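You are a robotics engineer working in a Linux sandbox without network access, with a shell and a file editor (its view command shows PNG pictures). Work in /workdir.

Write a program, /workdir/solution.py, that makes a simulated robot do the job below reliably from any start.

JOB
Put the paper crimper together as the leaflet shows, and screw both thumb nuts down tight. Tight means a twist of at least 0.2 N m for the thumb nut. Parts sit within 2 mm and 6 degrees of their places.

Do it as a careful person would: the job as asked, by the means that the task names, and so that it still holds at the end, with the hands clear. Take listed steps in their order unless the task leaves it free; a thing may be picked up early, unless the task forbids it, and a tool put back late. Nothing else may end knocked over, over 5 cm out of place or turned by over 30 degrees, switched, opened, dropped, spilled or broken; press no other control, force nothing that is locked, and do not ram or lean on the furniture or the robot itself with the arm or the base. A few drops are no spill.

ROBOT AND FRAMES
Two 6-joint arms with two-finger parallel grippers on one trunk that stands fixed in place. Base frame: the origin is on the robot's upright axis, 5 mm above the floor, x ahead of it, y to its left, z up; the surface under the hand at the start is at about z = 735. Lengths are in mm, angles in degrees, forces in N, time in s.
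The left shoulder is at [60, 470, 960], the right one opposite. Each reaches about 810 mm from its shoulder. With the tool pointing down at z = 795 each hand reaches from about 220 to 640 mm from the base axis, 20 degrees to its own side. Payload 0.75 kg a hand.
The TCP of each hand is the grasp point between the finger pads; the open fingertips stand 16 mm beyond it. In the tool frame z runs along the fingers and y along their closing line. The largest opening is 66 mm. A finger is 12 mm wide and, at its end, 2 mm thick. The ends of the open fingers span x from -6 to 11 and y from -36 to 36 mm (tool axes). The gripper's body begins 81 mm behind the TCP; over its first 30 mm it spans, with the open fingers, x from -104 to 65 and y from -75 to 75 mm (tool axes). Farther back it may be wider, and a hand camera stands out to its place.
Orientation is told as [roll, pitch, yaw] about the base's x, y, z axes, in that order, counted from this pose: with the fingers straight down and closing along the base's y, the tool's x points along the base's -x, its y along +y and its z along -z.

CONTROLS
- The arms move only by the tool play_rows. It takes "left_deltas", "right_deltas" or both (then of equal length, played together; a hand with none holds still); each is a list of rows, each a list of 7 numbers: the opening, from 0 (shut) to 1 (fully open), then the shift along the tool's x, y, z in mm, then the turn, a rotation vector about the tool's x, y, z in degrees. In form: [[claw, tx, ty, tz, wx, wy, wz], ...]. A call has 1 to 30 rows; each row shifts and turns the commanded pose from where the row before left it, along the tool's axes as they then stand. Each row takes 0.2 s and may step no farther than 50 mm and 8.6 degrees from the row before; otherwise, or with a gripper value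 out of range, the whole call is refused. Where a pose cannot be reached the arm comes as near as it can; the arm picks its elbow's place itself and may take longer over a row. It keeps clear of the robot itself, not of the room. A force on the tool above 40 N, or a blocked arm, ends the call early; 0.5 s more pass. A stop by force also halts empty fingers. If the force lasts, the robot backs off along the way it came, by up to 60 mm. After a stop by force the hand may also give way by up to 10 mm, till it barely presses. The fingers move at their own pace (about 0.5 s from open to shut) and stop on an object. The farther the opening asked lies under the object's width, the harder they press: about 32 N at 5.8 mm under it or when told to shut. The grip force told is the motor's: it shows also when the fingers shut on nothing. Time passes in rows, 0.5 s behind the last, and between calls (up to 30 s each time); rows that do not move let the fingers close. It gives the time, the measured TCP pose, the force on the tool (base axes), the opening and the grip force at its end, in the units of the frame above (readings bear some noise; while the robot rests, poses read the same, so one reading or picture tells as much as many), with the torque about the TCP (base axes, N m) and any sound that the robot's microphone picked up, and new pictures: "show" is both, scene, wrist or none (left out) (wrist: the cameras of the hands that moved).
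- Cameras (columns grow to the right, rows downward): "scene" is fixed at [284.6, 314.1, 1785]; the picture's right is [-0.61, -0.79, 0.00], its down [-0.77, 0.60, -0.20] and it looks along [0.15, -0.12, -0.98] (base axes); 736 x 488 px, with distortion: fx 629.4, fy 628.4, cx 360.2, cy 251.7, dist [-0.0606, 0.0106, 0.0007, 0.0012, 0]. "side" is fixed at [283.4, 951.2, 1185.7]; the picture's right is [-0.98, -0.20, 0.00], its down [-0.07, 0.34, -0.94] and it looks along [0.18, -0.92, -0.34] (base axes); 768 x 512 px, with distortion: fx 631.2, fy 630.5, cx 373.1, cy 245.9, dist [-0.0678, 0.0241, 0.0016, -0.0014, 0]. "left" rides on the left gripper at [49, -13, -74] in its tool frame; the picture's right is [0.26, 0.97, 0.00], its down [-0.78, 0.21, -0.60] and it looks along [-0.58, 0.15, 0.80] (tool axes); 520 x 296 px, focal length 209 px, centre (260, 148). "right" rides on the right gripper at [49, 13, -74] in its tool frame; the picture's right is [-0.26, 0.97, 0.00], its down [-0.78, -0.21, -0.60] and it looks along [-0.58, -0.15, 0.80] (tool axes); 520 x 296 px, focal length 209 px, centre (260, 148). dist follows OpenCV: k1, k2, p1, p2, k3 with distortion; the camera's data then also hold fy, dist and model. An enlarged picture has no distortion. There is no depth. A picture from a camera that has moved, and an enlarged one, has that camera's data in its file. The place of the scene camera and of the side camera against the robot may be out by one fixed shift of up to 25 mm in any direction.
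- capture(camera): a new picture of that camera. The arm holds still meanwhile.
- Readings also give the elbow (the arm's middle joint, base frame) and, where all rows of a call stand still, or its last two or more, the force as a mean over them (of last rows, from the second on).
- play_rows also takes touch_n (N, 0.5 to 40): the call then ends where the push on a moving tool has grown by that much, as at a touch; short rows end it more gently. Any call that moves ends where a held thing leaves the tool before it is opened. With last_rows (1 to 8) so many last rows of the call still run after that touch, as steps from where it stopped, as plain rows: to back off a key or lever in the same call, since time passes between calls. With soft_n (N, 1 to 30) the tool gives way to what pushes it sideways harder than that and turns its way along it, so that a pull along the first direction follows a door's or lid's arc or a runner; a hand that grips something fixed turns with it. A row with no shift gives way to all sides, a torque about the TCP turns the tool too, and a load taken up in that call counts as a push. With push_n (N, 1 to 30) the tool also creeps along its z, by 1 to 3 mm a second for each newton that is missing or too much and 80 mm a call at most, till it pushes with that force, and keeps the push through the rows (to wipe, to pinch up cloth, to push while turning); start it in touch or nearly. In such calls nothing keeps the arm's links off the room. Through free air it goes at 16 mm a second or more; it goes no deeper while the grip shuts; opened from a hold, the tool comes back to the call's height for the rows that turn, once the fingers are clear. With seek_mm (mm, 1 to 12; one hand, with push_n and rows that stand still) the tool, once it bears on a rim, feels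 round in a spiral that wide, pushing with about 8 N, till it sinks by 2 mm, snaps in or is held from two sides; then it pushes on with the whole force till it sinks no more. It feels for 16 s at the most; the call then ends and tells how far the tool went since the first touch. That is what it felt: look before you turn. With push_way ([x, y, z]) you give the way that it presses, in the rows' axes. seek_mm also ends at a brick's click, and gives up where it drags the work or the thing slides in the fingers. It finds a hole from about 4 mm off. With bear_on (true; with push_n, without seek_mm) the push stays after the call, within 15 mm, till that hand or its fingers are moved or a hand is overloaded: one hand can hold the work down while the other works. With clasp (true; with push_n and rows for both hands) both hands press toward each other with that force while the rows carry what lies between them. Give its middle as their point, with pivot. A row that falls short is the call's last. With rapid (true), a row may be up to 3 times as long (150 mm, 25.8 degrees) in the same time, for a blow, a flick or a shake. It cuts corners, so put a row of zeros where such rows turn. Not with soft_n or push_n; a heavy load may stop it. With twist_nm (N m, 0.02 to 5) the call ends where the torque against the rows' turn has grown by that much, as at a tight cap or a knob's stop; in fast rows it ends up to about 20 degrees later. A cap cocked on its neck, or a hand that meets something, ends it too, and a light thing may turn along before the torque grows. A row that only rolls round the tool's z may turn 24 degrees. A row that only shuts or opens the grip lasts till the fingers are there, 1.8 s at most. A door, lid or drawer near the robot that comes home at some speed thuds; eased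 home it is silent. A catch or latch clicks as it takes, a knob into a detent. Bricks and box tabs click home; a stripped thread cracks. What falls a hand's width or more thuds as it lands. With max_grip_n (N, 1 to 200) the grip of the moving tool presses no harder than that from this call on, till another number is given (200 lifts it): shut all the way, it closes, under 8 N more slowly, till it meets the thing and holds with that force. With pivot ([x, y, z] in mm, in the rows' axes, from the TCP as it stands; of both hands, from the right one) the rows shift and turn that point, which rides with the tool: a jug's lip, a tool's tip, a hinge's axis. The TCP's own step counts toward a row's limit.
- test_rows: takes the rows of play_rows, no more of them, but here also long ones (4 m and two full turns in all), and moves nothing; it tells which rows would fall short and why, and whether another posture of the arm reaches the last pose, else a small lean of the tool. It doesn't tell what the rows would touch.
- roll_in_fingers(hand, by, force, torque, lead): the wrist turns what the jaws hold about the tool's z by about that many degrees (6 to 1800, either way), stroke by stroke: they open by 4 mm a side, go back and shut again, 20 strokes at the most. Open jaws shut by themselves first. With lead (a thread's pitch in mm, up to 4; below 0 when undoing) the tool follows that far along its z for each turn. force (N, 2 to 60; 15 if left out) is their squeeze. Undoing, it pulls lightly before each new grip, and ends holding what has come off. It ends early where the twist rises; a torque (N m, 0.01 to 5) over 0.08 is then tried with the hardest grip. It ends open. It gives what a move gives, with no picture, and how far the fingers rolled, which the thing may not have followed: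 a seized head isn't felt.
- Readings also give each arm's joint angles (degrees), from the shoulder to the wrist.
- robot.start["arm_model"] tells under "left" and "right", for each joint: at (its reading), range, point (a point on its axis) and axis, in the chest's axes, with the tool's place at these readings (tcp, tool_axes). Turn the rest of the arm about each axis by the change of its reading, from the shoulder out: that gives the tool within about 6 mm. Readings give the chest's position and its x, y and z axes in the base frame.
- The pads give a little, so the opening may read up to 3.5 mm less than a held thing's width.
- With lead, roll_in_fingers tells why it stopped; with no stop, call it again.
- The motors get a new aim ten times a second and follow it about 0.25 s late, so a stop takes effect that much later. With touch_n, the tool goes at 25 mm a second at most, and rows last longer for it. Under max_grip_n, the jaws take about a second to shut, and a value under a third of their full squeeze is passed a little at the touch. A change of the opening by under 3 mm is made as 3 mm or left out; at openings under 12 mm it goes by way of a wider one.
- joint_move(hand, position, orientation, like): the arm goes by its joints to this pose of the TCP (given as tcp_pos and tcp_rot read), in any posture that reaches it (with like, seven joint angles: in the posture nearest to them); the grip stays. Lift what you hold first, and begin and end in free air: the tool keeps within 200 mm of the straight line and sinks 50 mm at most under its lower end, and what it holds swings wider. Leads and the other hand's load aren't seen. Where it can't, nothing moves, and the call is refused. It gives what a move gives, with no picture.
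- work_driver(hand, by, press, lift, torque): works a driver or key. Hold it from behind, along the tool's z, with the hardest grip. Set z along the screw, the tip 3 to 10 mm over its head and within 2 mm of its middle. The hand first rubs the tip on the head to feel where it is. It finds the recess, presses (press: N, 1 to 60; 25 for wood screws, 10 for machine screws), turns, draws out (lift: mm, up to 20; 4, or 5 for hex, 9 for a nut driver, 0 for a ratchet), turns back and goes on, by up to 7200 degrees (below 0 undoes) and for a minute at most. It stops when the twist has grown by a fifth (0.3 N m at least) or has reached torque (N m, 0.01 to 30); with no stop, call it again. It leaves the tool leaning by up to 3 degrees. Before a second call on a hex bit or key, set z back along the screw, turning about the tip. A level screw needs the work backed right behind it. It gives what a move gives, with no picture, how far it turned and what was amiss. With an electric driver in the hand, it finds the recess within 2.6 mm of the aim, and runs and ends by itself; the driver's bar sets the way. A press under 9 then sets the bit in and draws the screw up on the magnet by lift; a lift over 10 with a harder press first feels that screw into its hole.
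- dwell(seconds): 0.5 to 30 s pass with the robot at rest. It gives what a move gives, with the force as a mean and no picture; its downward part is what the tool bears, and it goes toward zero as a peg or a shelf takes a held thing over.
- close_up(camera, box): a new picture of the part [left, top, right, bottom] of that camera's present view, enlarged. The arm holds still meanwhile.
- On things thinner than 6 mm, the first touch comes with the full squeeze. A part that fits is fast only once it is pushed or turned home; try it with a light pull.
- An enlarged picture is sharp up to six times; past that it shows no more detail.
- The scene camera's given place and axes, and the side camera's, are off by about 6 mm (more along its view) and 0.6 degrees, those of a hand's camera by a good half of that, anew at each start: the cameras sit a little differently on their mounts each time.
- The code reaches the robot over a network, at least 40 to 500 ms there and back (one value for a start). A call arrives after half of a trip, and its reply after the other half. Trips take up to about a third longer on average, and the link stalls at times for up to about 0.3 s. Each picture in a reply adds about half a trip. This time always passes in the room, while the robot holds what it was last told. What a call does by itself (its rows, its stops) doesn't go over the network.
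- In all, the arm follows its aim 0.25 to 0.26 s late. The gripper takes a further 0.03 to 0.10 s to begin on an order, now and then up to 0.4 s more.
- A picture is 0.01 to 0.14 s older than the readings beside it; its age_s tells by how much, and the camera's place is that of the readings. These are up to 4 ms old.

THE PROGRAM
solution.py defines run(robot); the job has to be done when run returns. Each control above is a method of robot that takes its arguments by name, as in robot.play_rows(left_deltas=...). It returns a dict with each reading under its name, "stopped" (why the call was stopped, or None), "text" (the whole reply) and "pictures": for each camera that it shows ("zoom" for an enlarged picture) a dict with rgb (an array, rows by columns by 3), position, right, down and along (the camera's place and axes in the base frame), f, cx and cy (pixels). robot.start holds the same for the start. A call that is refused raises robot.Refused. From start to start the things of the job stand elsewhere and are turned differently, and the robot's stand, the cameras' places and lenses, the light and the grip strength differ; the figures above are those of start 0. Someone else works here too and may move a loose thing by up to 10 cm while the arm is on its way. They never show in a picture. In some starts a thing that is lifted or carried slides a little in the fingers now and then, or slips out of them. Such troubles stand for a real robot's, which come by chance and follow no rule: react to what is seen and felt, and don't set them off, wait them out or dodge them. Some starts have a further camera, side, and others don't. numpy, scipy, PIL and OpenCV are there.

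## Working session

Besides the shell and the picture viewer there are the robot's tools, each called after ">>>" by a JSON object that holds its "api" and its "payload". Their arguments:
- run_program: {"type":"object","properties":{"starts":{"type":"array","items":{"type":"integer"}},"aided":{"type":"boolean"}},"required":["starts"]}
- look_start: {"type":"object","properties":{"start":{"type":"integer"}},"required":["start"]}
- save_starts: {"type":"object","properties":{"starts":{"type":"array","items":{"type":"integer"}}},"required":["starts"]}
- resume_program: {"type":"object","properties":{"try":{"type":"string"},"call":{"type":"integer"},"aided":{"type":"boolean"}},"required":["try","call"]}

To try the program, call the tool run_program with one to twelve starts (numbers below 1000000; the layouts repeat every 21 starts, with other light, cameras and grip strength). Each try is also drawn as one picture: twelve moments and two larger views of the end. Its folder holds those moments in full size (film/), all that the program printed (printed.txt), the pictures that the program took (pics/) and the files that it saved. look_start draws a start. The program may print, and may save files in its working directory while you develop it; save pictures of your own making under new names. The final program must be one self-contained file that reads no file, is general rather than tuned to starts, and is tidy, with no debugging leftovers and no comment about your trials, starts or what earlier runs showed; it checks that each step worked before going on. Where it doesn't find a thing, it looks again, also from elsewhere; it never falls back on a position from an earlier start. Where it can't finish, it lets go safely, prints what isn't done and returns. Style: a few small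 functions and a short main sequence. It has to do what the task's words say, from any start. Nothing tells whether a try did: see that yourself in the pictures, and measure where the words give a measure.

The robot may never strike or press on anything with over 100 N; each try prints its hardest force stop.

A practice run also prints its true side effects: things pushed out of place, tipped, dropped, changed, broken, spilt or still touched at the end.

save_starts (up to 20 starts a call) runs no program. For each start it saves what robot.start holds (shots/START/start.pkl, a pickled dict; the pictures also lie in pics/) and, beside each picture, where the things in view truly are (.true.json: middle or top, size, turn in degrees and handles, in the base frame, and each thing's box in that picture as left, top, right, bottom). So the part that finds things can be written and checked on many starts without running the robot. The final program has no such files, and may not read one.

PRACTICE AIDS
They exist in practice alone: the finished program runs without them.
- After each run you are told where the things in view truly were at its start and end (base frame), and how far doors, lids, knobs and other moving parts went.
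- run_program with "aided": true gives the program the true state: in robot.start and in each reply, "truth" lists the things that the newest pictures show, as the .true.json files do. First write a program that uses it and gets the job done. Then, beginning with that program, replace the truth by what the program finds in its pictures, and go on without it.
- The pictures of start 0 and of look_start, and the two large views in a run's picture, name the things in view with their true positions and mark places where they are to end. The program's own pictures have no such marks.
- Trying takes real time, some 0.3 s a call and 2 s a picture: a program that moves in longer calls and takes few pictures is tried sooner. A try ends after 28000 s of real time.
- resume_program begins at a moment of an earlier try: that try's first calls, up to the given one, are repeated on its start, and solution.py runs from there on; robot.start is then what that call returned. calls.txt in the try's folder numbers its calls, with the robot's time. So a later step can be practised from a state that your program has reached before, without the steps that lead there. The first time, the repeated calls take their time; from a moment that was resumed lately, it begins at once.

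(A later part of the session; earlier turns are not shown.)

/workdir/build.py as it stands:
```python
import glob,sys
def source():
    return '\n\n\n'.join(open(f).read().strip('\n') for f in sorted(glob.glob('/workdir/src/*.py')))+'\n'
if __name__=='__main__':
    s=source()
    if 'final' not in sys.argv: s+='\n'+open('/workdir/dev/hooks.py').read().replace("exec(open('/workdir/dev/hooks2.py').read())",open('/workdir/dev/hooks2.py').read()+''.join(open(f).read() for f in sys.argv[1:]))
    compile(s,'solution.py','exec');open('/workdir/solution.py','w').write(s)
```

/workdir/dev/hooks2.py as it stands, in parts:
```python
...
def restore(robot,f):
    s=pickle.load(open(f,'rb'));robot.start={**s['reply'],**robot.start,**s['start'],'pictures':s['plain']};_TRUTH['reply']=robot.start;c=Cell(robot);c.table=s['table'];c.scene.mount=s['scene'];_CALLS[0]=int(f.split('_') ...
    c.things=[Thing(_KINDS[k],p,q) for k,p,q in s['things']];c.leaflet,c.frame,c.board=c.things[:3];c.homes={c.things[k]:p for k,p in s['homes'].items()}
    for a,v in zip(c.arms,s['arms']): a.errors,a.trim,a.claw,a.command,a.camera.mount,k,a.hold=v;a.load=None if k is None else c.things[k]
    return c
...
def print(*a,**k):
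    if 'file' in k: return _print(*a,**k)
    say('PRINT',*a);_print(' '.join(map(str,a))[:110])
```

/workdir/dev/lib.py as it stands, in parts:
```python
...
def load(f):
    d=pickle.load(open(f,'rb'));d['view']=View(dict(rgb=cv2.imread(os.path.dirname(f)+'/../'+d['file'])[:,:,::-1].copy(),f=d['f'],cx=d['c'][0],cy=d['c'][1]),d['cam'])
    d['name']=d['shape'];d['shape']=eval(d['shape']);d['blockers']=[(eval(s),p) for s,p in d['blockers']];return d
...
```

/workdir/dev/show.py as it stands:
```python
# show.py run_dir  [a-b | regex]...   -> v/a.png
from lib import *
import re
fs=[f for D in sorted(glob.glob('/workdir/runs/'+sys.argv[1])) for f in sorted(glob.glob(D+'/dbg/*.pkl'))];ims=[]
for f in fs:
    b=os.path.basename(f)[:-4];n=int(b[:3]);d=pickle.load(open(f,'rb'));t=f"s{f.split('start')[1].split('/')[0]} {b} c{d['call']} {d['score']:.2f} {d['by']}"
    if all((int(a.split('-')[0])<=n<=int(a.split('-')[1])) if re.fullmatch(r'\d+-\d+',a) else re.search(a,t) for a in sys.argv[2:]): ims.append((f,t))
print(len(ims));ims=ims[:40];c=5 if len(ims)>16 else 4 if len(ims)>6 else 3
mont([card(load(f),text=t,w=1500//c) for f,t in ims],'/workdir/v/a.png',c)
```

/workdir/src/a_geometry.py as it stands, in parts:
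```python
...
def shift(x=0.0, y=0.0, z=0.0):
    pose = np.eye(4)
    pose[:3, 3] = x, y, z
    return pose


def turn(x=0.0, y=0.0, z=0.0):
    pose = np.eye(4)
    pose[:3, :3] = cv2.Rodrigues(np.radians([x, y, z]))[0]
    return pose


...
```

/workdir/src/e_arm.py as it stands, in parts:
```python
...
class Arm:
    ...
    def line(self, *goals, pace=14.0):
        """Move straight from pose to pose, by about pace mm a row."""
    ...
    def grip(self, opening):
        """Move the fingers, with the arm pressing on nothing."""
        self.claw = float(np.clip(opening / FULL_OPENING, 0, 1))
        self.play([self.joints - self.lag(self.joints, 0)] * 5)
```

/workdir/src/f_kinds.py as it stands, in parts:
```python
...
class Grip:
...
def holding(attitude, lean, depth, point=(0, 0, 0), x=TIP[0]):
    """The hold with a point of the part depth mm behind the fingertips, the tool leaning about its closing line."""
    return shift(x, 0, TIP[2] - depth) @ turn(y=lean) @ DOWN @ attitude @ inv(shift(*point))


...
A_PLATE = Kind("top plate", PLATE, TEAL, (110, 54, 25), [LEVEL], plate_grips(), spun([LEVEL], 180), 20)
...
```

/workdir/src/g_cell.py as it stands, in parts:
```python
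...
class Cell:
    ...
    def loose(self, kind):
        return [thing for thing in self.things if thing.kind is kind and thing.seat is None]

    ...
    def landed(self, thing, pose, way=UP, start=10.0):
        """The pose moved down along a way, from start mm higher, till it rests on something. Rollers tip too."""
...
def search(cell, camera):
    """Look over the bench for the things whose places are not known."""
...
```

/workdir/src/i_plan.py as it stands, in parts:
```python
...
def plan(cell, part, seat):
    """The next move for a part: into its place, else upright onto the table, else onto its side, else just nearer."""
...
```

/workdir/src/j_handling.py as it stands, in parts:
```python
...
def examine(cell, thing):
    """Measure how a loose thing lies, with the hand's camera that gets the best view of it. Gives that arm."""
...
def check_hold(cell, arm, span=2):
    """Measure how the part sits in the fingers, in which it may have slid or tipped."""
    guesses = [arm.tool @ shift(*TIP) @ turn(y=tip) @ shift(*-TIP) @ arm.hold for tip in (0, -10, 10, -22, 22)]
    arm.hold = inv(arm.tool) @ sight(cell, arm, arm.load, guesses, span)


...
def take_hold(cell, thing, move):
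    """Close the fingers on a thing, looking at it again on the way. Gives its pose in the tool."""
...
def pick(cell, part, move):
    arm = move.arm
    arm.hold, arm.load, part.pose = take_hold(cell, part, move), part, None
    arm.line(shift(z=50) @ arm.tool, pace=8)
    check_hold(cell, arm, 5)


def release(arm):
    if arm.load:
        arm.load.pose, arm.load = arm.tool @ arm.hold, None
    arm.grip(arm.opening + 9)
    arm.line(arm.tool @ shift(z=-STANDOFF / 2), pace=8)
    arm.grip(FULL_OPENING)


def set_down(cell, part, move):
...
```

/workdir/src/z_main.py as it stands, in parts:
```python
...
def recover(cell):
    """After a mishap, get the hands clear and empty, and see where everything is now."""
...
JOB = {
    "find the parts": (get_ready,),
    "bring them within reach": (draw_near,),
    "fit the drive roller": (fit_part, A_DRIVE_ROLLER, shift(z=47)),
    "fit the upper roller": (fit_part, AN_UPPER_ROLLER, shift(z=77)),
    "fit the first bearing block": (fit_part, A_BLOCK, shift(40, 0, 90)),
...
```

>>> {"api": "run_program", "payload": {"starts": [0,1,2,3,6,13], "aided": true}}

```text
start 0: the program ran to its end; ended at 1798 s after 1217 calls; force stops 0; side effects: none; picture: runs/023_start0/film.png
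truly, at the start (base frame, mm): crimper frame middle [562.0, 288.0, 794.0], turned -94.0 degrees; drive roller middle [565.0, 66.0, 767.0], turned 87.0 degrees; upper roller middle [500.0, 76.0, 767.0], turned -84.0 degrees; bearing block middle [497.0, -111.0, 751.0], turned -7.0 degrees; bearing block middle [472.0, -69.0, 751.0], turned -72.0 degrees; top plate middle [432.0, 70.0, 759.0], turned -90.0 degrees; thumb nut middle [315.0, 104.0, 743.0], turned -107.0 degrees; thumb nut middle [344.0, -187.0, 743.0], turned -148.0 degrees; crimper parts board middle [506.0, 6.0, 755.0], turned -90.0 degrees; crimper leaflet middle [793.0, 250.0, 868.0], turned -97.0 degrees
truly, at the end (base frame, mm): crimper frame middle [544.0, 297.0, 794.0], turned -93.0 degrees; drive roller middle [544.0, 286.0, 782.0], turned 177.0 degrees; upper roller middle [543.0, 297.0, 811.0], turned 177.0 degrees; bearing block middle [546.0, 337.0, 824.0], turned 87.0 degrees; bearing block middle [542.0, 258.0, 824.0], turned 87.0 degrees; top plate middle [544.0, 297.0, 837.0], turned -93.0 degrees; thumb nut middle [561.0, 256.0, 849.0], turned -76.0 degrees; thumb nut middle [527.0, 338.0, 849.0], turned -100.0 degrees
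Trouble: the bearing block is not where it was expected
Trouble: the thumb nut does not get tight
Trouble: the thumb nut does not get tight
The crimper is assembled and both thumb nuts are tight.

start 1: the program ran to its end; ended at 1022 s after 638 calls; force stops 0; side effects: none; picture: runs/023_start1/film.png
truly, at the start (base frame, mm): crimper frame middle [566.0, 90.0, 805.0], turned -77.0 degrees; drive roller middle [569.0, -154.0, 778.0], turned 86.0 degrees; upper roller middle [504.0, -142.0, 778.0], turned -93.0 degrees; bearing block middle [363.0, -290.0, 754.0], turned -177.0 degrees; bearing block middle [491.0, -258.0, 762.0], turned 39.0 degrees; top plate middle [436.0, -146.0, 770.0], turned -91.0 degrees; thumb nut middle [499.0, -324.0, 762.0], turned 5.0 degrees; thumb nut middle [341.0, -163.0, 754.0], turned 40.0 degrees; crimper parts board middle [508.0, -212.0, 765.0], turned -91.0 degrees
truly, at the end (base frame, mm): 
Trouble: the left arm stopped: stopped in row 14 (left hand): the held thing left the tool; the commanded pose
Trouble: the left arm stopped: stopped in row 16 (left hand): the held thing left the tool; the commanded pose
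Trouble: the left arm stopped: stopped in row 11 (left hand): the held thing left the tool; the commanded pose
Trouble: the left arm stopped: stopped in row 5 (left hand): the held thing left the tool; the commanded pose 
Trouble: no hand can take the top plate
Trouble: no hand can take the top plate
Trouble: no hand can take the top plate
Trouble: no hand can take the top plate
Not done: fit the top plate, fit the first thumb nut, tighten the first thumb nut, fit the second thumb nut, t

start 2: the program ran to its end; ended at 133 s after 152 calls; force stops 0; side effects: none; picture: runs/023_start2/film.png
truly, at the start (base frame, mm): crimper frame middle [543.0, 294.0, 791.0], turned -116.0 degrees; drive roller middle [583.0, 78.0, 764.0], turned 90.0 degrees; upper roller middle [517.0, 85.0, 764.0], turned -88.0 degrees; bearing block middle [471.0, -113.0, 748.0], turned 106.0 degrees; bearing block middle [467.0, 159.0, 741.0], turned -16.0 degrees; top plate middle [450.0, 75.0, 756.0], turned -86.0 degrees; thumb nut middle [480.0, -185.0, 740.0], turned -153.0 degrees; thumb nut middle [303.0, -14.0, 740.0], turned 113.0 degrees; crimper parts board middle [526.0, 15.0, 751.0], turned -86.0 degrees
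truly, at the end (base frame, mm): crimper frame middle [543.0, 294.0, 791.0], turned -116.0 degrees; drive roller middle [583.0, 78.0, 764.0], turned 90.0 degrees; upper roller middle [517.0, 85.0, 764.0], turned -88.0 degrees; bearing block middle [471.0, -113.0, 748.0], turned 106.0 degrees; bearing block middle [467.0, 159.0, 741.0], turned -16.0 degrees; top plate middle [450.0, 75.0, 756.0], turned -86.0 degrees; thumb nut middle [480.0, -185.0, 740.0], turned -153.0 degrees; thumb nut middle [303.0, -14.0, 740.0], turned 113.0 degrees
Trouble: the left camera does not make out its fingers
Trouble: the left camera does not make out its fingers
Trouble: the left camera does not make out its fingers
Trouble: the left camera does not make out its fingers
Trouble: the left camera does not make out its fingers
Trouble: the left camera does not make out its fingers
Not done: find the parts, bring them within reach, fit the drive roller, fit the upper roller, fit the first b

start 3: the program ran to its end; ended at 2275 s after 1544 calls; force stops 0; side effects: none; picture: runs/023_start3/film.png
truly, at the start (base frame, mm): crimper frame middle [489.0, 314.0, 802.0], turned -77.0 degrees; drive roller middle [544.0, 117.0, 775.0], turned 102.0 degrees; upper roller middle [478.0, 115.0, 775.0], turned -86.0 degrees; bearing block middle [591.0, 119.0, 760.0], turned -178.0 degrees; bearing block middle [561.0, -156.0, 752.0], turned -40.0 degrees; top plate middle [412.0, 97.0, 767.0], turned -79.0 degrees; thumb nut middle [439.0, -158.0, 751.0], turned 33.0 degrees; thumb nut middle [567.0, 22.0, 759.0], turned -113.0 degrees; crimper parts board middle [496.0, 47.0, 763.0], turned -79.0 degrees
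truly, at the end (base frame, mm): crimper frame middle [488.0, 314.0, 802.0], turned -77.0 degrees; drive roller middle [490.0, 304.0, 790.0], turned -166.0 degrees; upper roller middle [488.0, 313.0, 820.0], turned -167.0 degrees; bearing block middle [497.0, 274.0, 833.0], turned 103.0 degrees; bearing block middle [478.0, 352.0, 833.0], turned 103.0 degrees; top plate middle [488.0, 313.0, 845.0], turned -77.0 degrees; thumb nut middle [460.0, 348.0, 857.0], turned 81.0 degrees; thumb nut middle [515.0, 279.0, 857.0], turned -123.0 degrees
Trouble: the thumb nut does not get tight
Trouble: the thumb nut does not get tight
Trouble: the thumb nut does not get tight
The crimper is assembled and both thumb nuts are tight.

start 6: the program ran to its end; ended at 1655 s after 984 calls; force stops 0; side effects: none; picture: runs/023_start6/film.png
truly, at the start (base frame, mm): crimper frame middle [471.0, 233.0, 809.0], turned -98.0 degrees; drive roller middle [563.0, 47.0, 782.0], turned 89.0 degrees; upper roller middle [497.0, 57.0, 782.0], turned -95.0 degrees; bearing block middle [337.0, -28.0, 758.0], turned -165.0 degrees; bearing block middle [415.0, -163.0, 759.0], turned 141.0 degrees; top plate middle [429.0, 51.0, 774.0], turned -89.0 degrees; thumb nut middle [620.0, -218.0, 758.0], turned -85.0 degrees; thumb nut middle [622.0, -85.0, 761.0], turned 76.0 degrees; crimper parts board middle [503.0, -13.0, 769.0], turned -89.0 degrees
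truly, at the end (base frame, mm): crimper frame middle [469.0, 233.0, 809.0], turned -98.0 degrees; drive roller middle [468.0, 222.0, 797.0], turned 172.0 degrees; upper roller middle [469.0, 234.0, 826.0], turned 172.0 degrees; bearing block middle [464.0, 194.0, 839.0], turned -98.0 degrees; bearing block middle [475.0, 273.0, 839.0], turned -98.0 degrees; top plate middle [469.0, 233.0, 852.0], turned -98.0 degrees; thumb nut middle [456.0, 275.0, 864.0], turned -16.0 degrees; thumb nut middle [483.0, 191.0, 864.0], turned 2.0 degrees
Trouble: the bearing block is not where it was expected
Trouble: the thumb nut does not get tight
The crimper is assembled and both thumb nuts are tight.

start 13: the program ran to its end; ended at 3233 s after 1969 calls; force stops 0; side effects: none; picture: runs/023_start13/film.png
truly, at the start (base frame, mm): crimper frame middle [522.0, 234.0, 804.0], turned -90.0 degrees; drive roller middle [634.0, -20.0, 777.0], turned 82.0 degrees; upper roller middle [570.0, -5.0, 777.0], turned -86.0 degrees; bearing block middle [485.0, 104.0, 753.0], turned -159.0 degrees; bearing block middle [394.0, -78.0, 753.0], turned -129.0 degrees; top plate middle [502.0, -4.0, 769.0], turned -94.0 degrees; thumb nut middle [548.0, -197.0, 761.0], turned 150.0 degrees; thumb nut middle [637.0, 214.0, 753.0], turned 56.0 degrees; crimper parts board middle [570.0, -75.0, 764.0], turned -94.0 degrees
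truly, at the end (base frame, mm): crimper frame middle [463.0, 299.0, 804.0], turned -95.0 degrees; drive roller middle [462.0, 288.0, 792.0], turned 175.0 degrees; upper roller middle [463.0, 298.0, 821.0], turned 175.0 degrees; bearing block middle [459.0, 259.0, 834.0], turned -95.0 degrees; bearing block middle [466.0, 338.0, 834.0], turned -95.0 degrees; top plate middle [463.0, 299.0, 847.0], turned -96.0 degrees; thumb nut middle [447.0, 340.0, 859.0], turned -132.0 degrees; thumb nut middle [478.0, 257.0, 859.0], turned 76.0 degrees
Trouble: the left arm stopped: stopped in row 5 (left hand): the held thing left the tool; the commanded pose 
Trouble: the left arm stopped: stopped in row 6 (left hand): the held thing left the tool; the commanded pose 
Trouble: the thumb nut does not get tight
Trouble: the thumb nut does not get tight
Trouble: the thumb nut does not get tight
Trouble: the right arm stopped: out of reach
The crimper is assembled and both thumb nuts are tight.
```

```bash
cd /workdir
for s in 0 6; do echo == $s; grep -E "STROKE|STEP screw" runs/023_start$s/log.txt | cut -d' ' -f2- | sed 's/STROKE //' | head -34; done;  for s in 3 13; do echo == $s; grep -E "STROKE|STEP screw" runs/023_start$s/log.txt | cut -d' ' -f2- | sed 's/STROKE //' | sed -n 8,20p; done
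```

```text
== 0
STEP screw_down  t 613.6
20 8 4 3 4 3 7 8 3 4 5 6 7 6 8 7 8 grip 32.3
20 4 12 grip 31.6
3 2 9 8 0 10 9 6 1 9 8 5 -1 6 7 9 4 grip 32.1
20 5 6 8 6 6 6 4 8 3 5 13 grip 31.8
3 4 11 7 5 6 2 9 9 6 6 9 3 9 5 12 6 grip 32.4
3 7 10 9 8 8 3 6 6 9 10 3 6 11 9 13 11 grip 32.0
3 3 8 4 5 5 4 7 7 6 8 4 8 5 6 1 8 grip 32.1
20 3 9 11 4 5 6 3 5 4 11 12 grip 31.9
3 5 3 -3 9 9 3 9 3 9 7 7 9 5 1 6 6 grip 32.2
20 3 7 8 9 2 9 7 7 8 10 4 7 5 8 8 7 grip 32.6
20 12 grip 31.8
3 5 11 2 8 6 7 10 6 11 2 9 6 6 8 13 11 grip 31.9
3 10 8 4 11 2 10 11 7 4 10 10 9 11 -1 9 9 grip 32.1
3 5 7 7 4 8 6 6 9 8 4 3 4 7 11 8 8 grip 32.0
20 3 6 9 5 5 4 6 2 1 6 7 8 4 8 10 8 grip 32.1
20 5 7 4 10 7 4 4 3 5 5 6 10 8 8 7 4 grip 32.2
20 29 grip 32.0
3 25 21 12 10 18 23 36 grip 32.3
STEP screw_down  t 1251.7
20 3 1 4 8 2 4 0 4 6 5 2 9 7 9 1 8 grip 31.8
20 3 5 0 5 8 4 5 2 3 8 5 2 9 6 3 6 grip 31.9
20 9 9 11 6 8 1 5 4 7 4 7 4 10 1 7 5 grip 32.3
20 2 7 2 8 6 5 8 8 6 7 1 8 6 10 4 6 grip 31.5
20 4 5 4 3 10 4 -2 6 3 13 grip 31.7
3 8 9 2 1 2 8 11 4 12 11 9 3 5 10 7 4 grip 31.6
3 4 11 11 4 7 3 12 1 2 6 6 3 10 11 6 11 grip 32.2
3 8 3 11 3 1 6 9 6 10 2 9 14 10 9 11 2 grip 32.7
3 12 0 8 13 6 10 12 13 13 5 11 11 13 12 1 7 grip 32.0
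3 13 11 7 8 6 2 5 6 7 9 -1 10 7 -1 3 5 grip 32.2
3 9 10 -1 10 5 8 11 1 7 6 6 8 14 3 8 10 grip 32.2
3 9 5 7 12 6 8 10 3 12 14 0 4 10 10 2 11 grip 32.6
3 12 11 5 11 4 12 9 7 11 2 3 5 6 1 13 14 grip 32.2
3 10 7 2 13 6 11 4 5 11 5 1 3 5 11 6 5 grip 32.4
== 6
STEP screw_down  t 684.2
20 2 6 10 8 8 5 4 5 4 6 2 -1 6 2 3 6 grip 33.0
20 9 6 5 3 5 7 5 5 1 2 8 4 4 -2 6 7 grip 33.1
20 6 3 10 8 3 7 7 4 3 4 1 0 4 4 6 1 grip 32.8
20 9 6 7 7 6 8 5 6 6 2 2 -3 0 4 0 6 grip 33.7
20 8 7 6 8 11 1 3 10 5 6 2 5 6 0 1 1 grip 33.1
20 7 7 5 7 9 10 6 5 10 5 6 8 1 4 8 6 grip 33.3
20 8 8 6 7 8 6 2 11 7 1 8 1 23 grip 32.5
3 34 grip 33.1
STEP screw_down  t 1116.1
20 8 9 4 1 6 7 6 5 5 5 0 4 -1 6 7 2 grip 33.0
20 2 8 11 8 4 9 1 6 2 10 11 1 5 2 -1 5 grip 32.7
20 8 10 3 1 8 8 10 3 0 8 5 0 5 6 0 -1 grip 33.2
20 3 8 11 11 grip 32.8
3 6 2 7 12 11 7 7 7 3 4 3 8 7 9 2 5 grip 33.1
3 7 6 0 6 3 5 11 1 10 6 13 1 9 3 10 3 grip 33.0
3 8 8 1 6 -2 4 4 -1 5 3 4 6 4 2 1 6 grip 32.9
20 3 3 8 10 6 5 7 6 3 3 0 -1 2 7 -2 0 grip 32.8
20 12 grip 32.9
3 1 7 8 10 1 9 0 9 8 3 3 7 8 8 13 9 grip 33.0
3 8 2 3 -2 5 1 6 0 8 5 6 4 2 7 6 9 grip 32.6
20 9 12 grip 33.5
3 7 11 7 3 2 6 2 4 -1 8 8 10 -1 4 4 3 grip 32.6
3 0 4 8 3 -4 3 8 2 -1 6 9 4 6 8 5 1 grip 33.1
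20 5 5 6 2 9 7 7 8 1 1 3 0 6 8 0 2 grip 32.9
20 8 8 7 11 21 grip 33.2
3 20 13 14 16 23 34 grip 32.8
== 3
3 10 3 10 5 6 7 8 6 2 4 4 6 12 3 2 1 grip 33.0
3 8 -2 7 6 5 3 6 2 6 2 8 4 1 9 7 1 grip 33.3
20 4 4 3 -3 8 6 7 10 2 6 9 8 7 1 -2 6 grip 33.3
20 8 4 6 7 3 6 11 6 3 5 11 6 7 8 3 4 grip 33.3
20 8 11 grip 33.4
3 7 2 4 3 7 9 0 5 9 11 7 6 8 11 12 6 grip 32.6
3 3 4 12 2 8 5 2 3 7 4 11 -3 5 7 5 4 grip 32.7
3 8 4 8 6 10 8 2 8 6 2 8 0 14 5 5 10 grip 33.1
20 1 3 8 0 8 4 10 7 4 5 7 11 grip 33.1
3 4 5 4 2 4 4 4 3 4 2 4 -1 7 5 1 3 grip 33.1
20 4 3 6 5 7 6 4 3 6 8 0 3 7 37 grip 32.6
3 9 13 33 grip 33.4
STEP screw_down  t 1271.7
== 13
20 10 5 5 4 4 1 9 4 9 1 6 1 7 5 10 2 grip 33.0
20 8 15 grip 33.0
3 6 3 5 8 1 8 4 8 0 8 3 8 3 0 4 11 grip 32.5
3 12 -3 3 8 4 3 12 1 9 4 -2 2 1 1 1 2 grip 33.4
3 8 13 8 8 9 0 1 8 8 2 10 11 0 7 4 9 grip 33.2
3 12 4 7 0 10 6 7 9 10 2 11 7 12 1 12 13 grip 32.5
3 6 3 6 2 4 1 1 6 6 1 11 -3 1 5 8 2 grip 33.3
20 0 4 11 2 4 -1 -2 0 4 5 5 1 3 2 2 4 grip 32.9
20 4 5 9 7 2 7 36 grip 32.9
3 15 22 8 2 5 27 38 grip 32.9
STEP screw_down  t 1698.7
20 12 grip 33.3
3 8 12 3 9 1 8 2 -1 9 10 9 -2 10 12 11 9 grip 32.9
```

```bash
cd /workdir; for s in 0 6; do echo == $s; grep -B6 -A3 "FAILED" runs/023_start$s/log.txt | cut -c1-170; done; for s in 1 13; do echo == $s;  grep -E "PICK|STOP|SLIDE|INSERT|SET_DOWN" runs/023_start$s/log.txt | sed -E 's/ err .*\|/ |/; s/; the commanded.*(sound[^\/]*).*/ \1/; s/; the commanded.*//' | cut -c1-150; done; cd dev; python show.py '023_start1' PLATE 60-200
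```

```text
== 0
[215] PICK bearing block: [470.  -69.9 748.9] yaw 108.2 tilt 0.1 err [-3.  -0.9 -2.1] true yaw -72.0 tilt 0 | right lean 10 w 20 cost 1 final False t 279.3
[220]   take_hold block d119 0.94 moved [ 0.2 -0.1  1.1  0.  -0.2 -0.4] 
[223]   take_hold block d120 0.93 moved [ 0.   0.1 -0.2 -0.   0.1 -0. ] 
[228]   check_hold block d122 0.85 moved [ 0.   0.1  0.3  0.9 -0.1  0.2] 
[228] SET_DOWN [320.  -10.  742.2] yaw 150.0 tilt 0.0 t 303.4
[232]   check_hold block d124 0.79 moved [-0.2 -0.3 -3.  -0.6  0.3 -0.4] 
[241]   sight FAILED bearing block dbg 126 0.15
[241] PRINT Trouble: the bearing block is not where it was expected
[241] RECOVER  t 328.5
[258] search scene 6.7s
== 6
[172]   check_hold roller d88 0.52 moved [-0.1 -0.1  0.3  0.   0.2  0.1] HELD in frame [ 0.1 -0.4 99.1] yaw 0.1 tilt 19.9
[174]   check_hold roller d90 0.53 moved [ 0.  -0.   0.1 -0.  -0.2 -0.1] HELD in frame [ 0.4 -0.  90.8] yaw -0.0 tilt 19.9
[180]   check_seat roller d91 0.61 moved [-0.7  0.5  0.2  0.   0.2 -0.5] in frame [-0.7  0.5 77. ] yaw -0.5 tilt 20.0
[180] STEP fit_part bearing block t 270.1
[184]   examine block d93 0.86 moved [ 2.1  1.  -2.2 -0.   0.2  0.3] 
[184] PICK bearing block: [340.3 -32.5 755.9] yaw 14.7 tilt 0.2 err [ 3.3 -4.5 -2.1] true yaw -165.0 tilt 0 | left lean 10 w 20 cost 1 final True t 277.2
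[188]   sight FAILED bearing block dbg 94 0.09
[188] PRINT Trouble: the bearing block is not where it was expected
[188] RECOVER  t 284.4
[205] search scene 5.7s
== 1
[94] SLIDE_TO frame [-106.1  106.1] t 106.4
[107] play_rows STOP stopped in row 14 (left hand): the held thing left the tool
[134] SLIDE_TO frame [-74.2  74.2] t 159.5
[148] play_rows STOP stopped in row 16 (left hand): the held thing left the tool
[175] SLIDE_TO frame [-30.  52.] t 215.1
[217] PICK drive roller: [ 578.2 -143.7  776.2] yaw -91.0 tilt 0.0 | right lean 21 w 30 cost 2 final False t 290.0
[229] SET_DOWN [320.  -10.  765.8] yaw -120.0 tilt 20.0 t 311.3
[242] PICK drive roller: [320.2  -8.1 761.9] yaw -119.9 tilt 4.0 | left lean 6 w 30 cost 1 final True t 338.5
[254] INSERT open 28.3 slip [ 1.1 -0.1  0.6  0.  -0.1 -0. ] t 359.8
[282] PICK upper roller: [ 512.8 -142.1  776.2] yaw -91.2 tilt 0.0 | right lean 10 w 30 cost 1 final False t 407.9
[296] SET_DOWN [295.  -10.  759.8] yaw -120.0 tilt 10.0 t 434.0
[309] PICK upper roller: [294.8 -10.8 759.8] yaw -119.9 tilt 0.0 | left lean 5 w 30 cost 1 final True t 460.9
[325] INSERT open 28.3 slip [-1.2  0.3 -3.1  0.   0.8  0.1] t 491.5
[348] PICK bearing block: [ 497.9 -258.1  760. ] yaw 39.6 tilt 0.2 | right lean 0 w 20 cost 0 final False t 527.4
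[359] SET_DOWN [295. -40. 753.] yaw 150.0 tilt 0.0 t 547.8
[372] PICK bearing block: [295.9 -40.8 751.7] yaw 150.7 tilt 0.3 | left lean 10 w 20 cost 1 final True t 575.3
[386] INSERT open 18.7 slip [-0.  -1.1  0.3  0.2  0.8  0.1] t 602.2
[408] PICK bearing block: [ 370.7 -289.1  752.2] yaw 3.2 tilt 179.2 | right lean 39 w 20 cost 21 final False t 636.9
[420] SET_DOWN [320.  20. 756.] yaw 180.0 tilt 90.0 t 660.3
[433] PICK bearing block: [322.5  19.6 755.5] yaw -179.2 tilt 90.3 | left lean 40 w 20 cost 19 final False t 691.3
[446] SET_DOWN [320.  20. 753.] yaw -30.0 tilt 0.0 t 716.9
[458] PICK bearing block: [321.3  19.5 751.9] yaw -29.8 tilt 0.3 | left lean 0 w 20 cost 0 final True t 746.5
[470] INSERT open 18.7 slip [ 0.1  0.8 -0.7  0.4 -0.  -0.3] t 768.2
[491] PICK top plate: [ 444.9 -145.4  768. ] yaw -91.3 tilt 0.1 | right lean 0 w 54 cost 1 final False t 800.9
[506] SET_DOWN [320.  -40.  752.5] yaw -120.0 tilt 0.0 t 830.7
[519] PICK top plate: [320.8 -41.3 747.8] yaw -119.8 tilt 0.3 | left lean 10 w 54 cost 5 final True t 857.9
[532] INSERT open 53.3 slip [-0.3  0.1 -0.4 -0.3  0.1 -0.2] t 881.7
[533] play_rows STOP stopped in row 11 (left hand): the held thing left the tool
[549] PICK top plate: [320.4 -37.4 747.8] yaw -118.8 tilt 0.2 | left lean 5 w 54 cost 5 final True t 905.2
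[561] INSERT open 53.3 slip [ 0.1  0.1  1.1  0.2 -0.1 -0.1] t 926.4
[569] play_rows STOP stopped in row 5 (left hand): the held thing left the tool
== 13
[98] SLIDE_TO frame [-74.2  74.2] t 116.7
[141] SLIDE_TO parts board [ -27.2 -101.4] t 177.9
[185] PICK drive roller: [ 608.1 -108.8  776.6] yaw -95.2 tilt 0.0 | right lean 22 w 30 cost 5 final False t 268.8
[199] SET_DOWN [320.  -10.  765.8] yaw -120.0 tilt 20.0 t 296.6
[212] PICK drive roller: [321.1  -9.4 761.9] yaw -119.8 tilt 4.0 | left lean 6 w 30 cost 1 final True t 325.0
[224] INSERT open 28.4 slip [-0.5 -0.   0.1  0.   0.4  0. ] t 347.6
[254] PICK upper roller: [ 544.2 -104.1  776.5] yaw -95.1 tilt 0.0 | right lean 18 w 30 cost 2 final False t 404.5
[268] SET_DOWN [320.  -10.  759.8] yaw -120.0 tilt 15.0 t 433.7
[281] PICK upper roller: [319.4 -10.2 759.8] yaw -120.4 tilt 0.0 | left lean 5 w 30 cost 1 final True t 461.9
[295] INSERT open 28.1 slip [-0.7  0.1 -0.9  0.   0.3  0. ] t 489.3
[321] PICK bearing block: [487.1 103.5 752.2] yaw 20.7 tilt 0.2 | left lean 10 w 20 cost 1 final True t 535.6
[333] INSERT open 18.5 slip [ 0.1  0.5  1.6 -0.2  0.   0.2] t 558.7
[353] PICK bearing block: [395.6 -77.5 753. ] yaw 50.4 tilt 0.3 | left lean 20 w 20 cost 5 final True t 591.2
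[367] INSERT open 18.5 slip [-0.   0.1 -2.2  1.4 -0.2  0.3] t 619.0
[392] PICK top plate: [ 476.6 -102.2  768.5] yaw -95.6 tilt 0.2 | right lean 5 w 54 cost 2 final False t 664.5
[405] SET_DOWN [320.  -10.  752.9] yaw -120.0 tilt 0.0 t 691.1
[418] PICK top plate: [320.4 -11.  748.1] yaw -120.0 tilt 0.2 | left lean 5 w 54 cost 4 final True t 719.2
[431] INSERT open 53.5 slip [0.9 0.1 0.5 0.  0.1 0.1] t 744.5
[432] play_rows STOP stopped in row 5 (left hand): the held thing left the tool
[448] PICK top plate: [327.7 -16.6 747.8] yaw -119.0 tilt 0.2 | left lean 5 w 54 cost 4 final True t 768.2
[460] play_rows STOP stopped in row 6 (left hand): the held thing left the tool
[477] PICK top plate: [329.4 -17.3 747.9] yaw -118.2 tilt 0.2 | left lean 5 w 54 cost 5 final True t 816.1
[491] INSERT open 53.5 slip [-0.3  0.1 -0.2 -0.  -0.1  0.1] t 843.5
[518] PICK thumb nut: [638.2 213.6 753.1] yaw -0.9 tilt 0.7 | left lean 24 w 26 cost 6 final False t 890.7
[534] SET_DOWN [320.  20. 753.] yaw -0.0 tilt 0.0 t 924.2
[546] PICK thumb nut: [320.2  17.2 753. ] yaw 0.2 tilt 0.4 | left lean 0 w 26 cost 0 final True t 950.0
[557] INSERT open 24.4 slip [-0.5  0.7  1.5  0.3  0.2 -0.1] t 969.8
[925] PICK thumb nut: [ 518.8 -295.7  760.5] yaw 1.1 tilt 0.4 | right lean 5 w 26 cost 0 final False t 1600.3
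[937] SET_DOWN [320. -10. 753.] yaw 45.0 tilt 0.0 t 1623.1
[950] PICK thumb nut: [322.   -7.9 752.7] yaw 45.4 tilt 0.5 | left lean 1 w 26 cost 1 final True t 1651.8
[961] INSERT open 24.4 slip [ 0.1  0.4  0.2  0.4 -0.1 -0. ] t 1671.8
[1922] SLIDE_TO parts board [29.2 99.3] t 3132.7
[1937] play_rows STOP None | right hand out of reach, approached as far as the arm can: row 16 (row 16: joint 2 at its end (1 is at the shoulder); sho
[1945] SLIDE_TO parts board [ 8.4 32.6] t 3178.8
9
```

View /workdir/v/a.png

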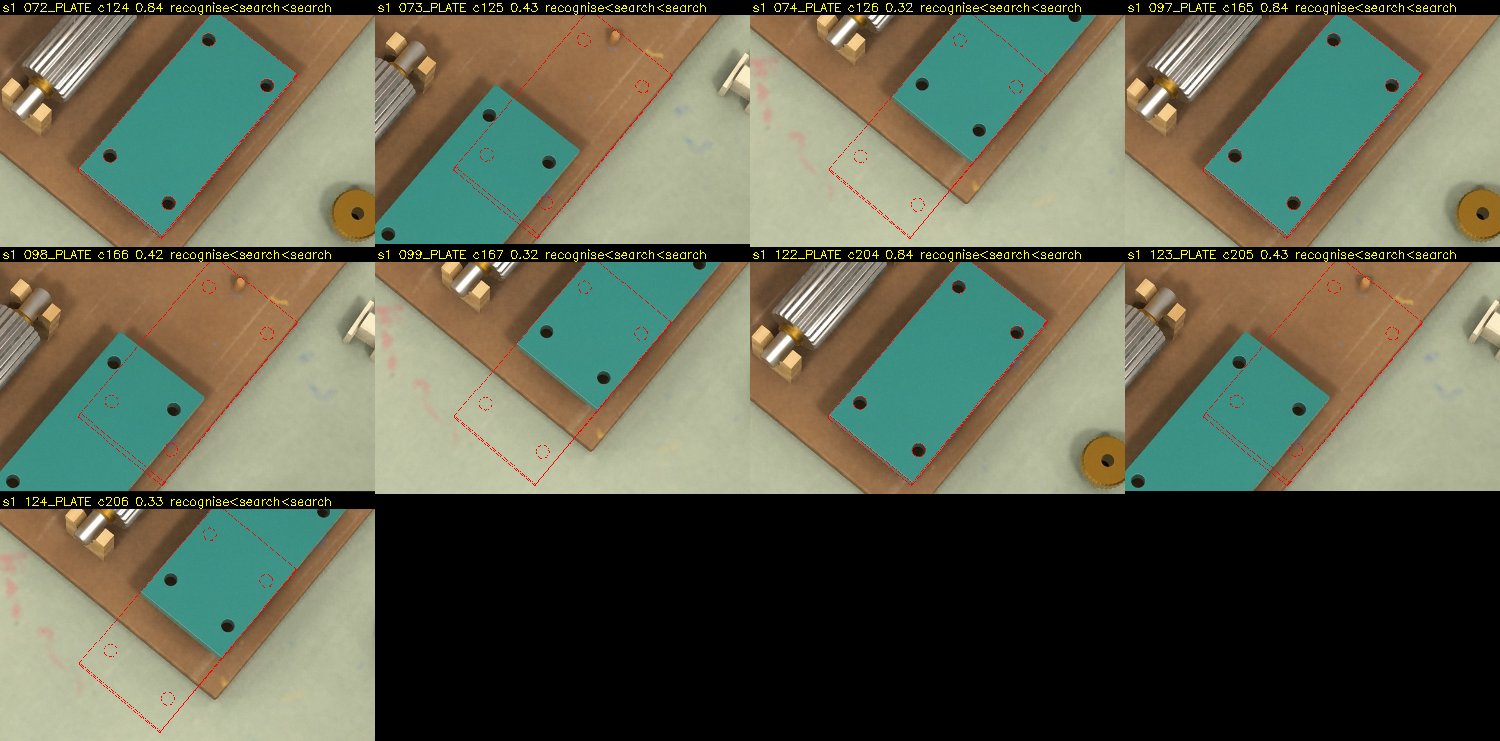

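```bash
cd /workdir; sed -n '/^\[519\] PICK/,$p' runs/023_start1/log.txt | grep -vE "^\[[0-9]+\]    " | cut -c1-190 | head -24; cd dev; python show.py '023_start1' PLATE 'check_hold' 'c5(32|61|6[2-9])'; python - <<'E'
import cv2,glob
f=sorted(glob.glob('/workdir/runs/023_start1/film/*'));print(f[-3:])
a=cv2.imread('/workdir/v/a.png')[:330];b=cv2.imread('/workdir/runs/023_start1/film.png');print(b.shape);b=b[-int(b.shape[0]*.38):];b=cv2.resize(b,(a.shape[1],b.shape[0]*a.shape[1]//b.shape[1]));cv2.imwrite('/workdir/v/a.png',cv2.vconcat([a,b]))
E
```

```text
[519] PICK top plate: [320.8 -41.3 747.8] yaw -119.8 tilt 0.3 err [ 7.8  0.7 -2.2] true yaw -120.0 tilt 0 | left lean 10 w 54 cost 5 final True t 857.9
[523]   take_hold plate d241 0.96 moved [ 0.2 -0.2  0.2 -0.2  0.4  0.1] 
[527]   take_hold plate d242 0.94 moved [-0.2  0.1  0.1 -0.  -0.1 -0.1] 
[532]   check_hold plate d244 0.93 moved [-0.2  0.1  0.2 -0.3  0.1 -0.2] 
[532] INSERT open 53.3 slip [-0.3  0.1 -0.4 -0.3  0.1 -0.2] t 881.7
[533] play_rows STOP stopped in row 11 (left hand): the held thing left the tool; the commanded pose is now the measured one | left joints allow a turn about the tool's z of: [110.0, -230.0]
[533] PRINT Trouble: the left arm stopped: stopped in row 11 (left hand): the held thing left the tool; the commanded pose is now the measured one
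[533] RECOVER  t 885.6
[546] search scene 3.4s
[549]   examine plate d254 0.96 moved [-0.3  1.4 -1.3  0.1 -0.2  0. ] 
[549] PICK top plate: [320.4 -37.4 747.8] yaw -118.8 tilt 0.2 err [ 8.4  0.6 -2.2] true yaw -119.0 tilt 0 | left lean 5 w 54 cost 5 final True t 905.2
[553]   take_hold plate d255 0.97 moved [ 0.2 -0.4  0.3 -0.3  0.2  0. ] 
[556]   take_hold plate d256 0.96 moved [ 0.  -0.  -0.2  0.   0.1  0.1] 
[561]   check_hold plate d258 0.94 moved [ 0.9  0.1  0.4  0.2 -0.2 -0.1] 
[561] INSERT open 53.3 slip [ 0.1  0.1  1.1  0.2 -0.1 -0.1] t 926.4
[565]   check_hold plate d260 0.92 moved [-0.2  0.  -3.2 -0.2  0.   0. ] HELD in frame [  0.9   0.2 139.7] yaw -0.0 tilt 0.2
[568]   sight_frame frame d261 0.81 moved [ 2.4 -0.8  1.1 -0.2 -0.  -0.2] HELD in frame [-32.2  45.1 132.5  -0.2   0.    0.2] F [-19.7   9.2  -3.1]
[569] play_rows STOP stopped in row 5 (left hand): the held thing left the tool; the commanded pose is now the measured one | left joints allow a turn about the tool's z of: [110.0, -240.0] 
[569] PRINT Trouble: the left arm stopped: stopped in row 5 (left hand): the held thing left the tool; the commanded pose is now the measured one
[569] RECOVER  t 940.1
[582] search scene 3.1s
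[585]   examine plate d271 0.95 moved [ 1.9  0.3 -0.5 -0.  -0.1 -0. ] 
[585] PRINT Trouble: no hand can take the top plate
[585] RECOVER  t 958.6
6
['/workdir/runs/023_start1/film/09_725s.png', '/workdir/runs/023_start1/film/10_894s.png', '/workdir/runs/023_start1/film/11_1022s.png']
(1000, 1280, 3)
```

View /workdir/v/a.png

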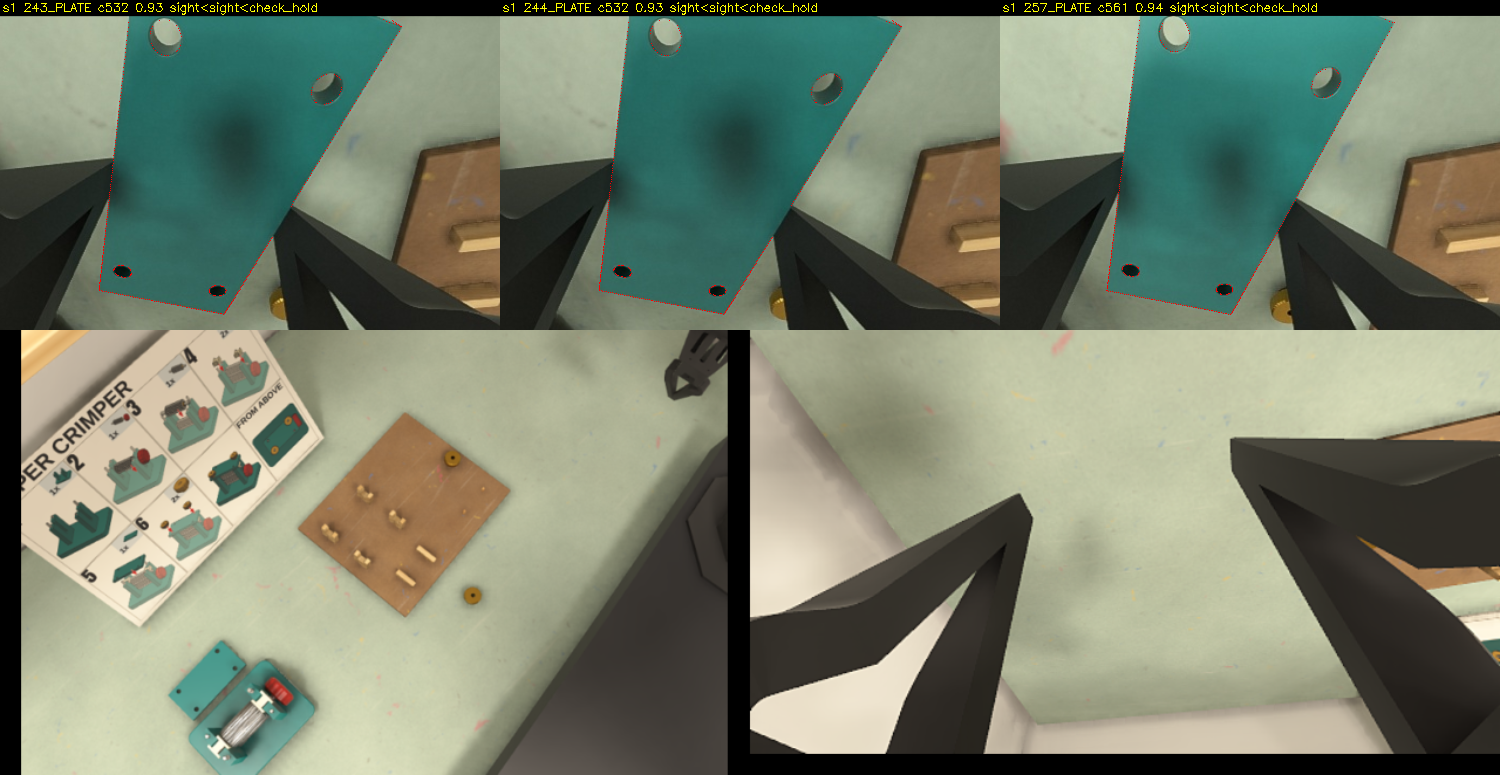

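```bash
cd /workdir; cat > dev/slips.py <<'E'
import re,glob,sys
for D in sorted(glob.glob('/workdir/runs/'+sys.argv[1])):
    o=''
    for l in open(D+'/log.txt'):
        if ' PICK ' in l: o+=' | '+l.split(':')[0].split()[-1][0]+re.search(r'\| (\w)',l).group(1).upper()
        m=re.search(r'check_hold.* moved \[(.*?)\]',l)
        if m: o+=' %.1f'%float(m.group(1).split()[2])
        if 'STOP' in l and 'left the tool' in l: o+=' LOST'
    print(D[-11:],o.replace('-0.','-.').replace(' 0.',' .'))
E
python dev/slips.py '023*'; python dev/slips.py '01[89]*13'; python - <<'E'
import pickle
s=pickle.load(open('/workdir/shots/1/start.pkl','rb'));print(s.keys());print({k:v for k,v in s['arm_model']['left'].items() if k in('range',)})
E
```

```text
/023_start0  | rL .0 .1 .2 .1 .2 | rL .6 -.2 .1 .2 .4 | bR .3 -3.0 | bL -.3 -.3 .0 .3 -.1 | bR .3 -.4 | bL -.4 .1 .1 .1 -.0 | pL -.4 -.1 .0 -5.4 .0 .0 | nL .3 -.0 .0 .0 | nR .1 -.0 | nL -.0 .1 -.1 .1
/023_start1  LOST LOST | rR 1.4 -.0 | rL -.5 .1 .0 -.0 -.1 | rR .6 .2 | rL -.8 -1.3 -.1 .5 -.0 | bR .3 -.8 | bL .7 -.3 -.2 .4 .1 | bR .1 -.4 | bL .0 -.0 | bL .2 -.2 .0 .3 -.1 | pR -.4 -.0 | pL .2 LOST | pL .4 -3.2 LOST
023_start13  | rR -.2 .0 | rL -.1 -.6 .1 .4 .2 | rR -.3 -.1 | rL -.3 .0 .3 .2 .1 | bL -.1 .2 -.3 .1 -.2 | bL -2.0 -.5 .0 -.2 .4 | pR .2 -.1 | pL 1.6 LOST | pL LOST | pL .2 .6 1.0 .3 1.0 .5 | nL .1 -.2 | nL .4 -1.4 -.0 .0 | nR .0 .2 | nL .5 -.1 .1 .1
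/023_start2 
/023_start3  | rL .6 -.3 .6 -.0 .2 | rL 1.3 -.1 .1 .1 .4 | bL -.0 -.5 | bL -.7 .6 .0 .3 -.1 | bR -.2 -.5 | bL .1 -.2 -.0 .0 .2 | pL -.3 -.0 .5 .9 .9 .6 | nL -.1 -.0 | nL .1 -.0 .0 -.1 | nR .4 .1 | nL 2.3 -.0 .0 .0
/023_start6  | rL -.2 -.0 .1 .3 -.0 | rL -.4 -.1 -.0 .3 .1 | bL | bL -.2 .0 -.1 .2 -.1 | bR .1 -.4 | bL .1 -2.5 .0 .5 .0 | pL -.5 .8 .6 .4 -1.9 -.0 | nR 1.3 -.0 | nL -.7 -.0 | nL .6 -.0 .1 -.1 | nR -.2 -.0 | nL 1.3 -1.3 -.1 .1
018_start13  | rR .4 -.2 | rL -.2 -.4 .2 .3 -.0 | rL | rL | rL | rL | bL -.4 .1 .0 .2 .3 | bR -.0 -.6 | bL -.4 .4 | bL .4 .0 | bL .3 -.3 | bL -.0 -.0 | bL .4 .0 | bL .1 .0 | bL .5 -.2 | bL .3 .1 | bL .2 -.1 | bL .1 -.0 | bL .4 -.3 | bL .7 -.1 | pR -.6 LOST | pL 1.8 LOST | pL -.1 LOST | pL .2 1.3 .0 -1.1 .0 .0 | nL .4 .1 | nL -.4 -.1 .1 .6
dict_keys(['stopped', 'text', 'time', 'left_tcp_pos', 'left_tcp_rot', 'left_contact_force', 'left_wrist_torque', 'left_width', 'left_grasp_force', 'left_joint angles', 'left_elbow', 'right_tcp_pos', 'right_tcp_rot', 'right_contact_force', 'right_wrist_torque', 'right_width', 'right_grasp_force', 'right_joint angles', 'right_elbow', 'chest position', 'chest axes', 'pictures', 'arm_model'])
{'range': [[-175.0, 175.0], [-104.0, 70.0], [0.0, 0.0], [2.0, 178.0], [-175.0, 175.0], [-105.0, 126.0], [-175.0, 175.0]]}Traceback (most recent call last):
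  File "/workdir/dev/slips.py", line 4, in <module>
    for l in open(D+'/log.txt'):
             ~~~~^^^^^^^^^^^^^^
FileNotFoundError: [Errno 2] No such file or directory: '/workdir/runs/019_start13/log.txt'
```

```bash
cd /workdir; ls runs/023_start1/*.pkl; cat > /tmp/x.py <<'E'
def run(robot):
    cell=restore(robot,'/workdir/runs/023_start1/state_486.pkl');part=cell.loose(A_PLATE)[0];seat=shift(z=102)
    examine(cell,part);move=next(plan(cell,part,seat));pick(cell,part,move);set_down(cell,part,move);arm=cell.left
    for depth,force in ((2,200),(2,12),(3.5,200),(3.5,12),(2,200),(2,18),(3.5,18),(2,8)):
        examine(cell,part);move=next(plan(cell,part,seat));h=move.grip.hold
        move.grip=Grip(holding(turn(z=0 if h[0,0]<0 else 180),0,depth),54,0,True)
        robot.play_rows(left_deltas=[[1,0,0,0,0,0,0]],max_grip_n=force);o=f'{depth} {force}: '
        try:
            arm.hold,arm.load,part.pose=take_hold(cell,part,move),part,None;t0=arm.tool
            o+=f"{_TRUTH['reply']['left_grasp_force']} {arm.opening} |"
            for k in range(12):
                check_hold(cell,arm,4);o+=' %.1f'%(16-arm.hold[2,3])
                arm.line(shift(z=8 if k%2 else 60)@t0,pace=20)
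            arm.line(shift(z=3)@t0);release(arm);part.pose=cell.landed(part,part.pose)
        except Trouble as t: o+=' LOST';recover(cell)
        print(o)
E
python build.py /tmp/x.py
```

```text
runs/023_start1/state_0.pkl
runs/023_start1/state_214.pkl
runs/023_start1/state_277.pkl
runs/023_start1/state_343.pkl
runs/023_start1/state_403.pkl
runs/023_start1/state_487.pkl
runs/023_start1/state_94.pkl
```

```bash
cd /workdir; sed -i 's/state_486/state_487/' /tmp/x.py; python build.py /tmp/x.py
```

```text
(no output)
```

>>> {"api": "resume_program", "payload": {"try": "023_start1", "call": 487}}

```text
start 1: the program ran to its end; ended at 960 s after 105 calls; force stops 0; side effects: none; picture: runs/024_start1/film.png
truly, at the start (base frame, mm): crimper frame middle [566.0, 90.0, 805.0], turned -77.0 degrees; drive roller middle [569.0, -154.0, 778.0], turned 86.0 degrees; upper roller middle [504.0, -142.0, 778.0], turned -93.0 degrees; bearing block middle [363.0, -290.0, 754.0], turned -177.0 degrees; bearing block middle [491.0, -258.0, 762.0], turned 39.0 degrees; top plate middle [436.0, -146.0, 770.0], turned -91.0 degrees; thumb nut middle [499.0, -324.0, 762.0], turned 5.0 degrees; thumb nut middle [341.0, -163.0, 754.0], turned 40.0 degrees; crimper parts board middle [508.0, -212.0, 765.0], turned -91.0 degrees
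truly, at the end (base frame, mm): crimper frame middle [478.0, 188.0, 805.0], turned -94.0 degrees; drive roller middle [477.0, 178.0, 793.0], turned 176.0 degrees; upper roller middle [478.0, 188.0, 822.0], turned 176.0 degrees; bearing block middle [481.0, 228.0, 835.0], turned -94.0 degrees; bearing block middle [475.0, 148.0, 835.0], turned -94.0 degrees; top plate middle [316.0, -44.0, 750.0], turned -120.0 degrees; thumb nut middle [499.0, -324.0, 762.0], turned 5.0 degrees; thumb nut middle [341.0, -163.0, 754.0], turned 40.0 degrees; crimper parts board middle [508.0, -212.0, 765.0], turned -91.0 degrees
2 200: 23.1 53.3 | 2.2 2.1 2.2 LOST
CRASH Trouble('there is no room to put the top plate down')
```

```bash
cd /workdir; grep -vE "^\[[0-9]+\]    " runs/024_start1/log.txt | cut -c1-200 | sed -n 8,20p; cd dev; python show.py '024_start1' PLATE check_hold 8-30
```

```text
[518]   examine plate d8 0.96 moved [ 0.7  1.  -1.3  0.1 -0.1 -0.4] 
[523]   take_hold plate d9 0.96 moved [ 0.1 -0.7 -0.1 -0.3  0.5  0.1] 
[526]   take_hold plate d10 0.96 moved [ 0.1  0.  -0.   0.  -0.   0. ] 
[529]   check_hold plate d12 0.94 moved [-0.1  0.1  0.1  0.  -0.1 -0.1] 
[531]   check_hold plate d14 0.94 moved [ 0.  0. -0. -0.  0.  0.] 
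[533]   check_hold plate d16 0.95 moved [-0.1 -0.   0.   0.  -0.   0. ] 
[534] play_rows STOP stopped in row 7 (left hand): the held thing left the tool; the commanded pose is now the measured one | left joints allow a turn about the tool's z of: [110.0, -230.0] / stopped 
[534] RECOVER  t 881.0
[548] search scene 3.5s
[548] PRINT 2 200: 23.1 53.3 | 2.2 2.1 2.2 LOST
[551]   examine plate d26 0.96 moved [-0.2  1.3 -1.3  0.1 -0.2  0.1] 
[556]   take_hold plate d27 0.97 moved [ 0.  -0.4  0.5 -0.2  0.4  0. ] 
[559]   take_hold plate d28 0.96 moved [-0.1 -0.1 -0.1 -0.  -0.   0.1] 
8
```

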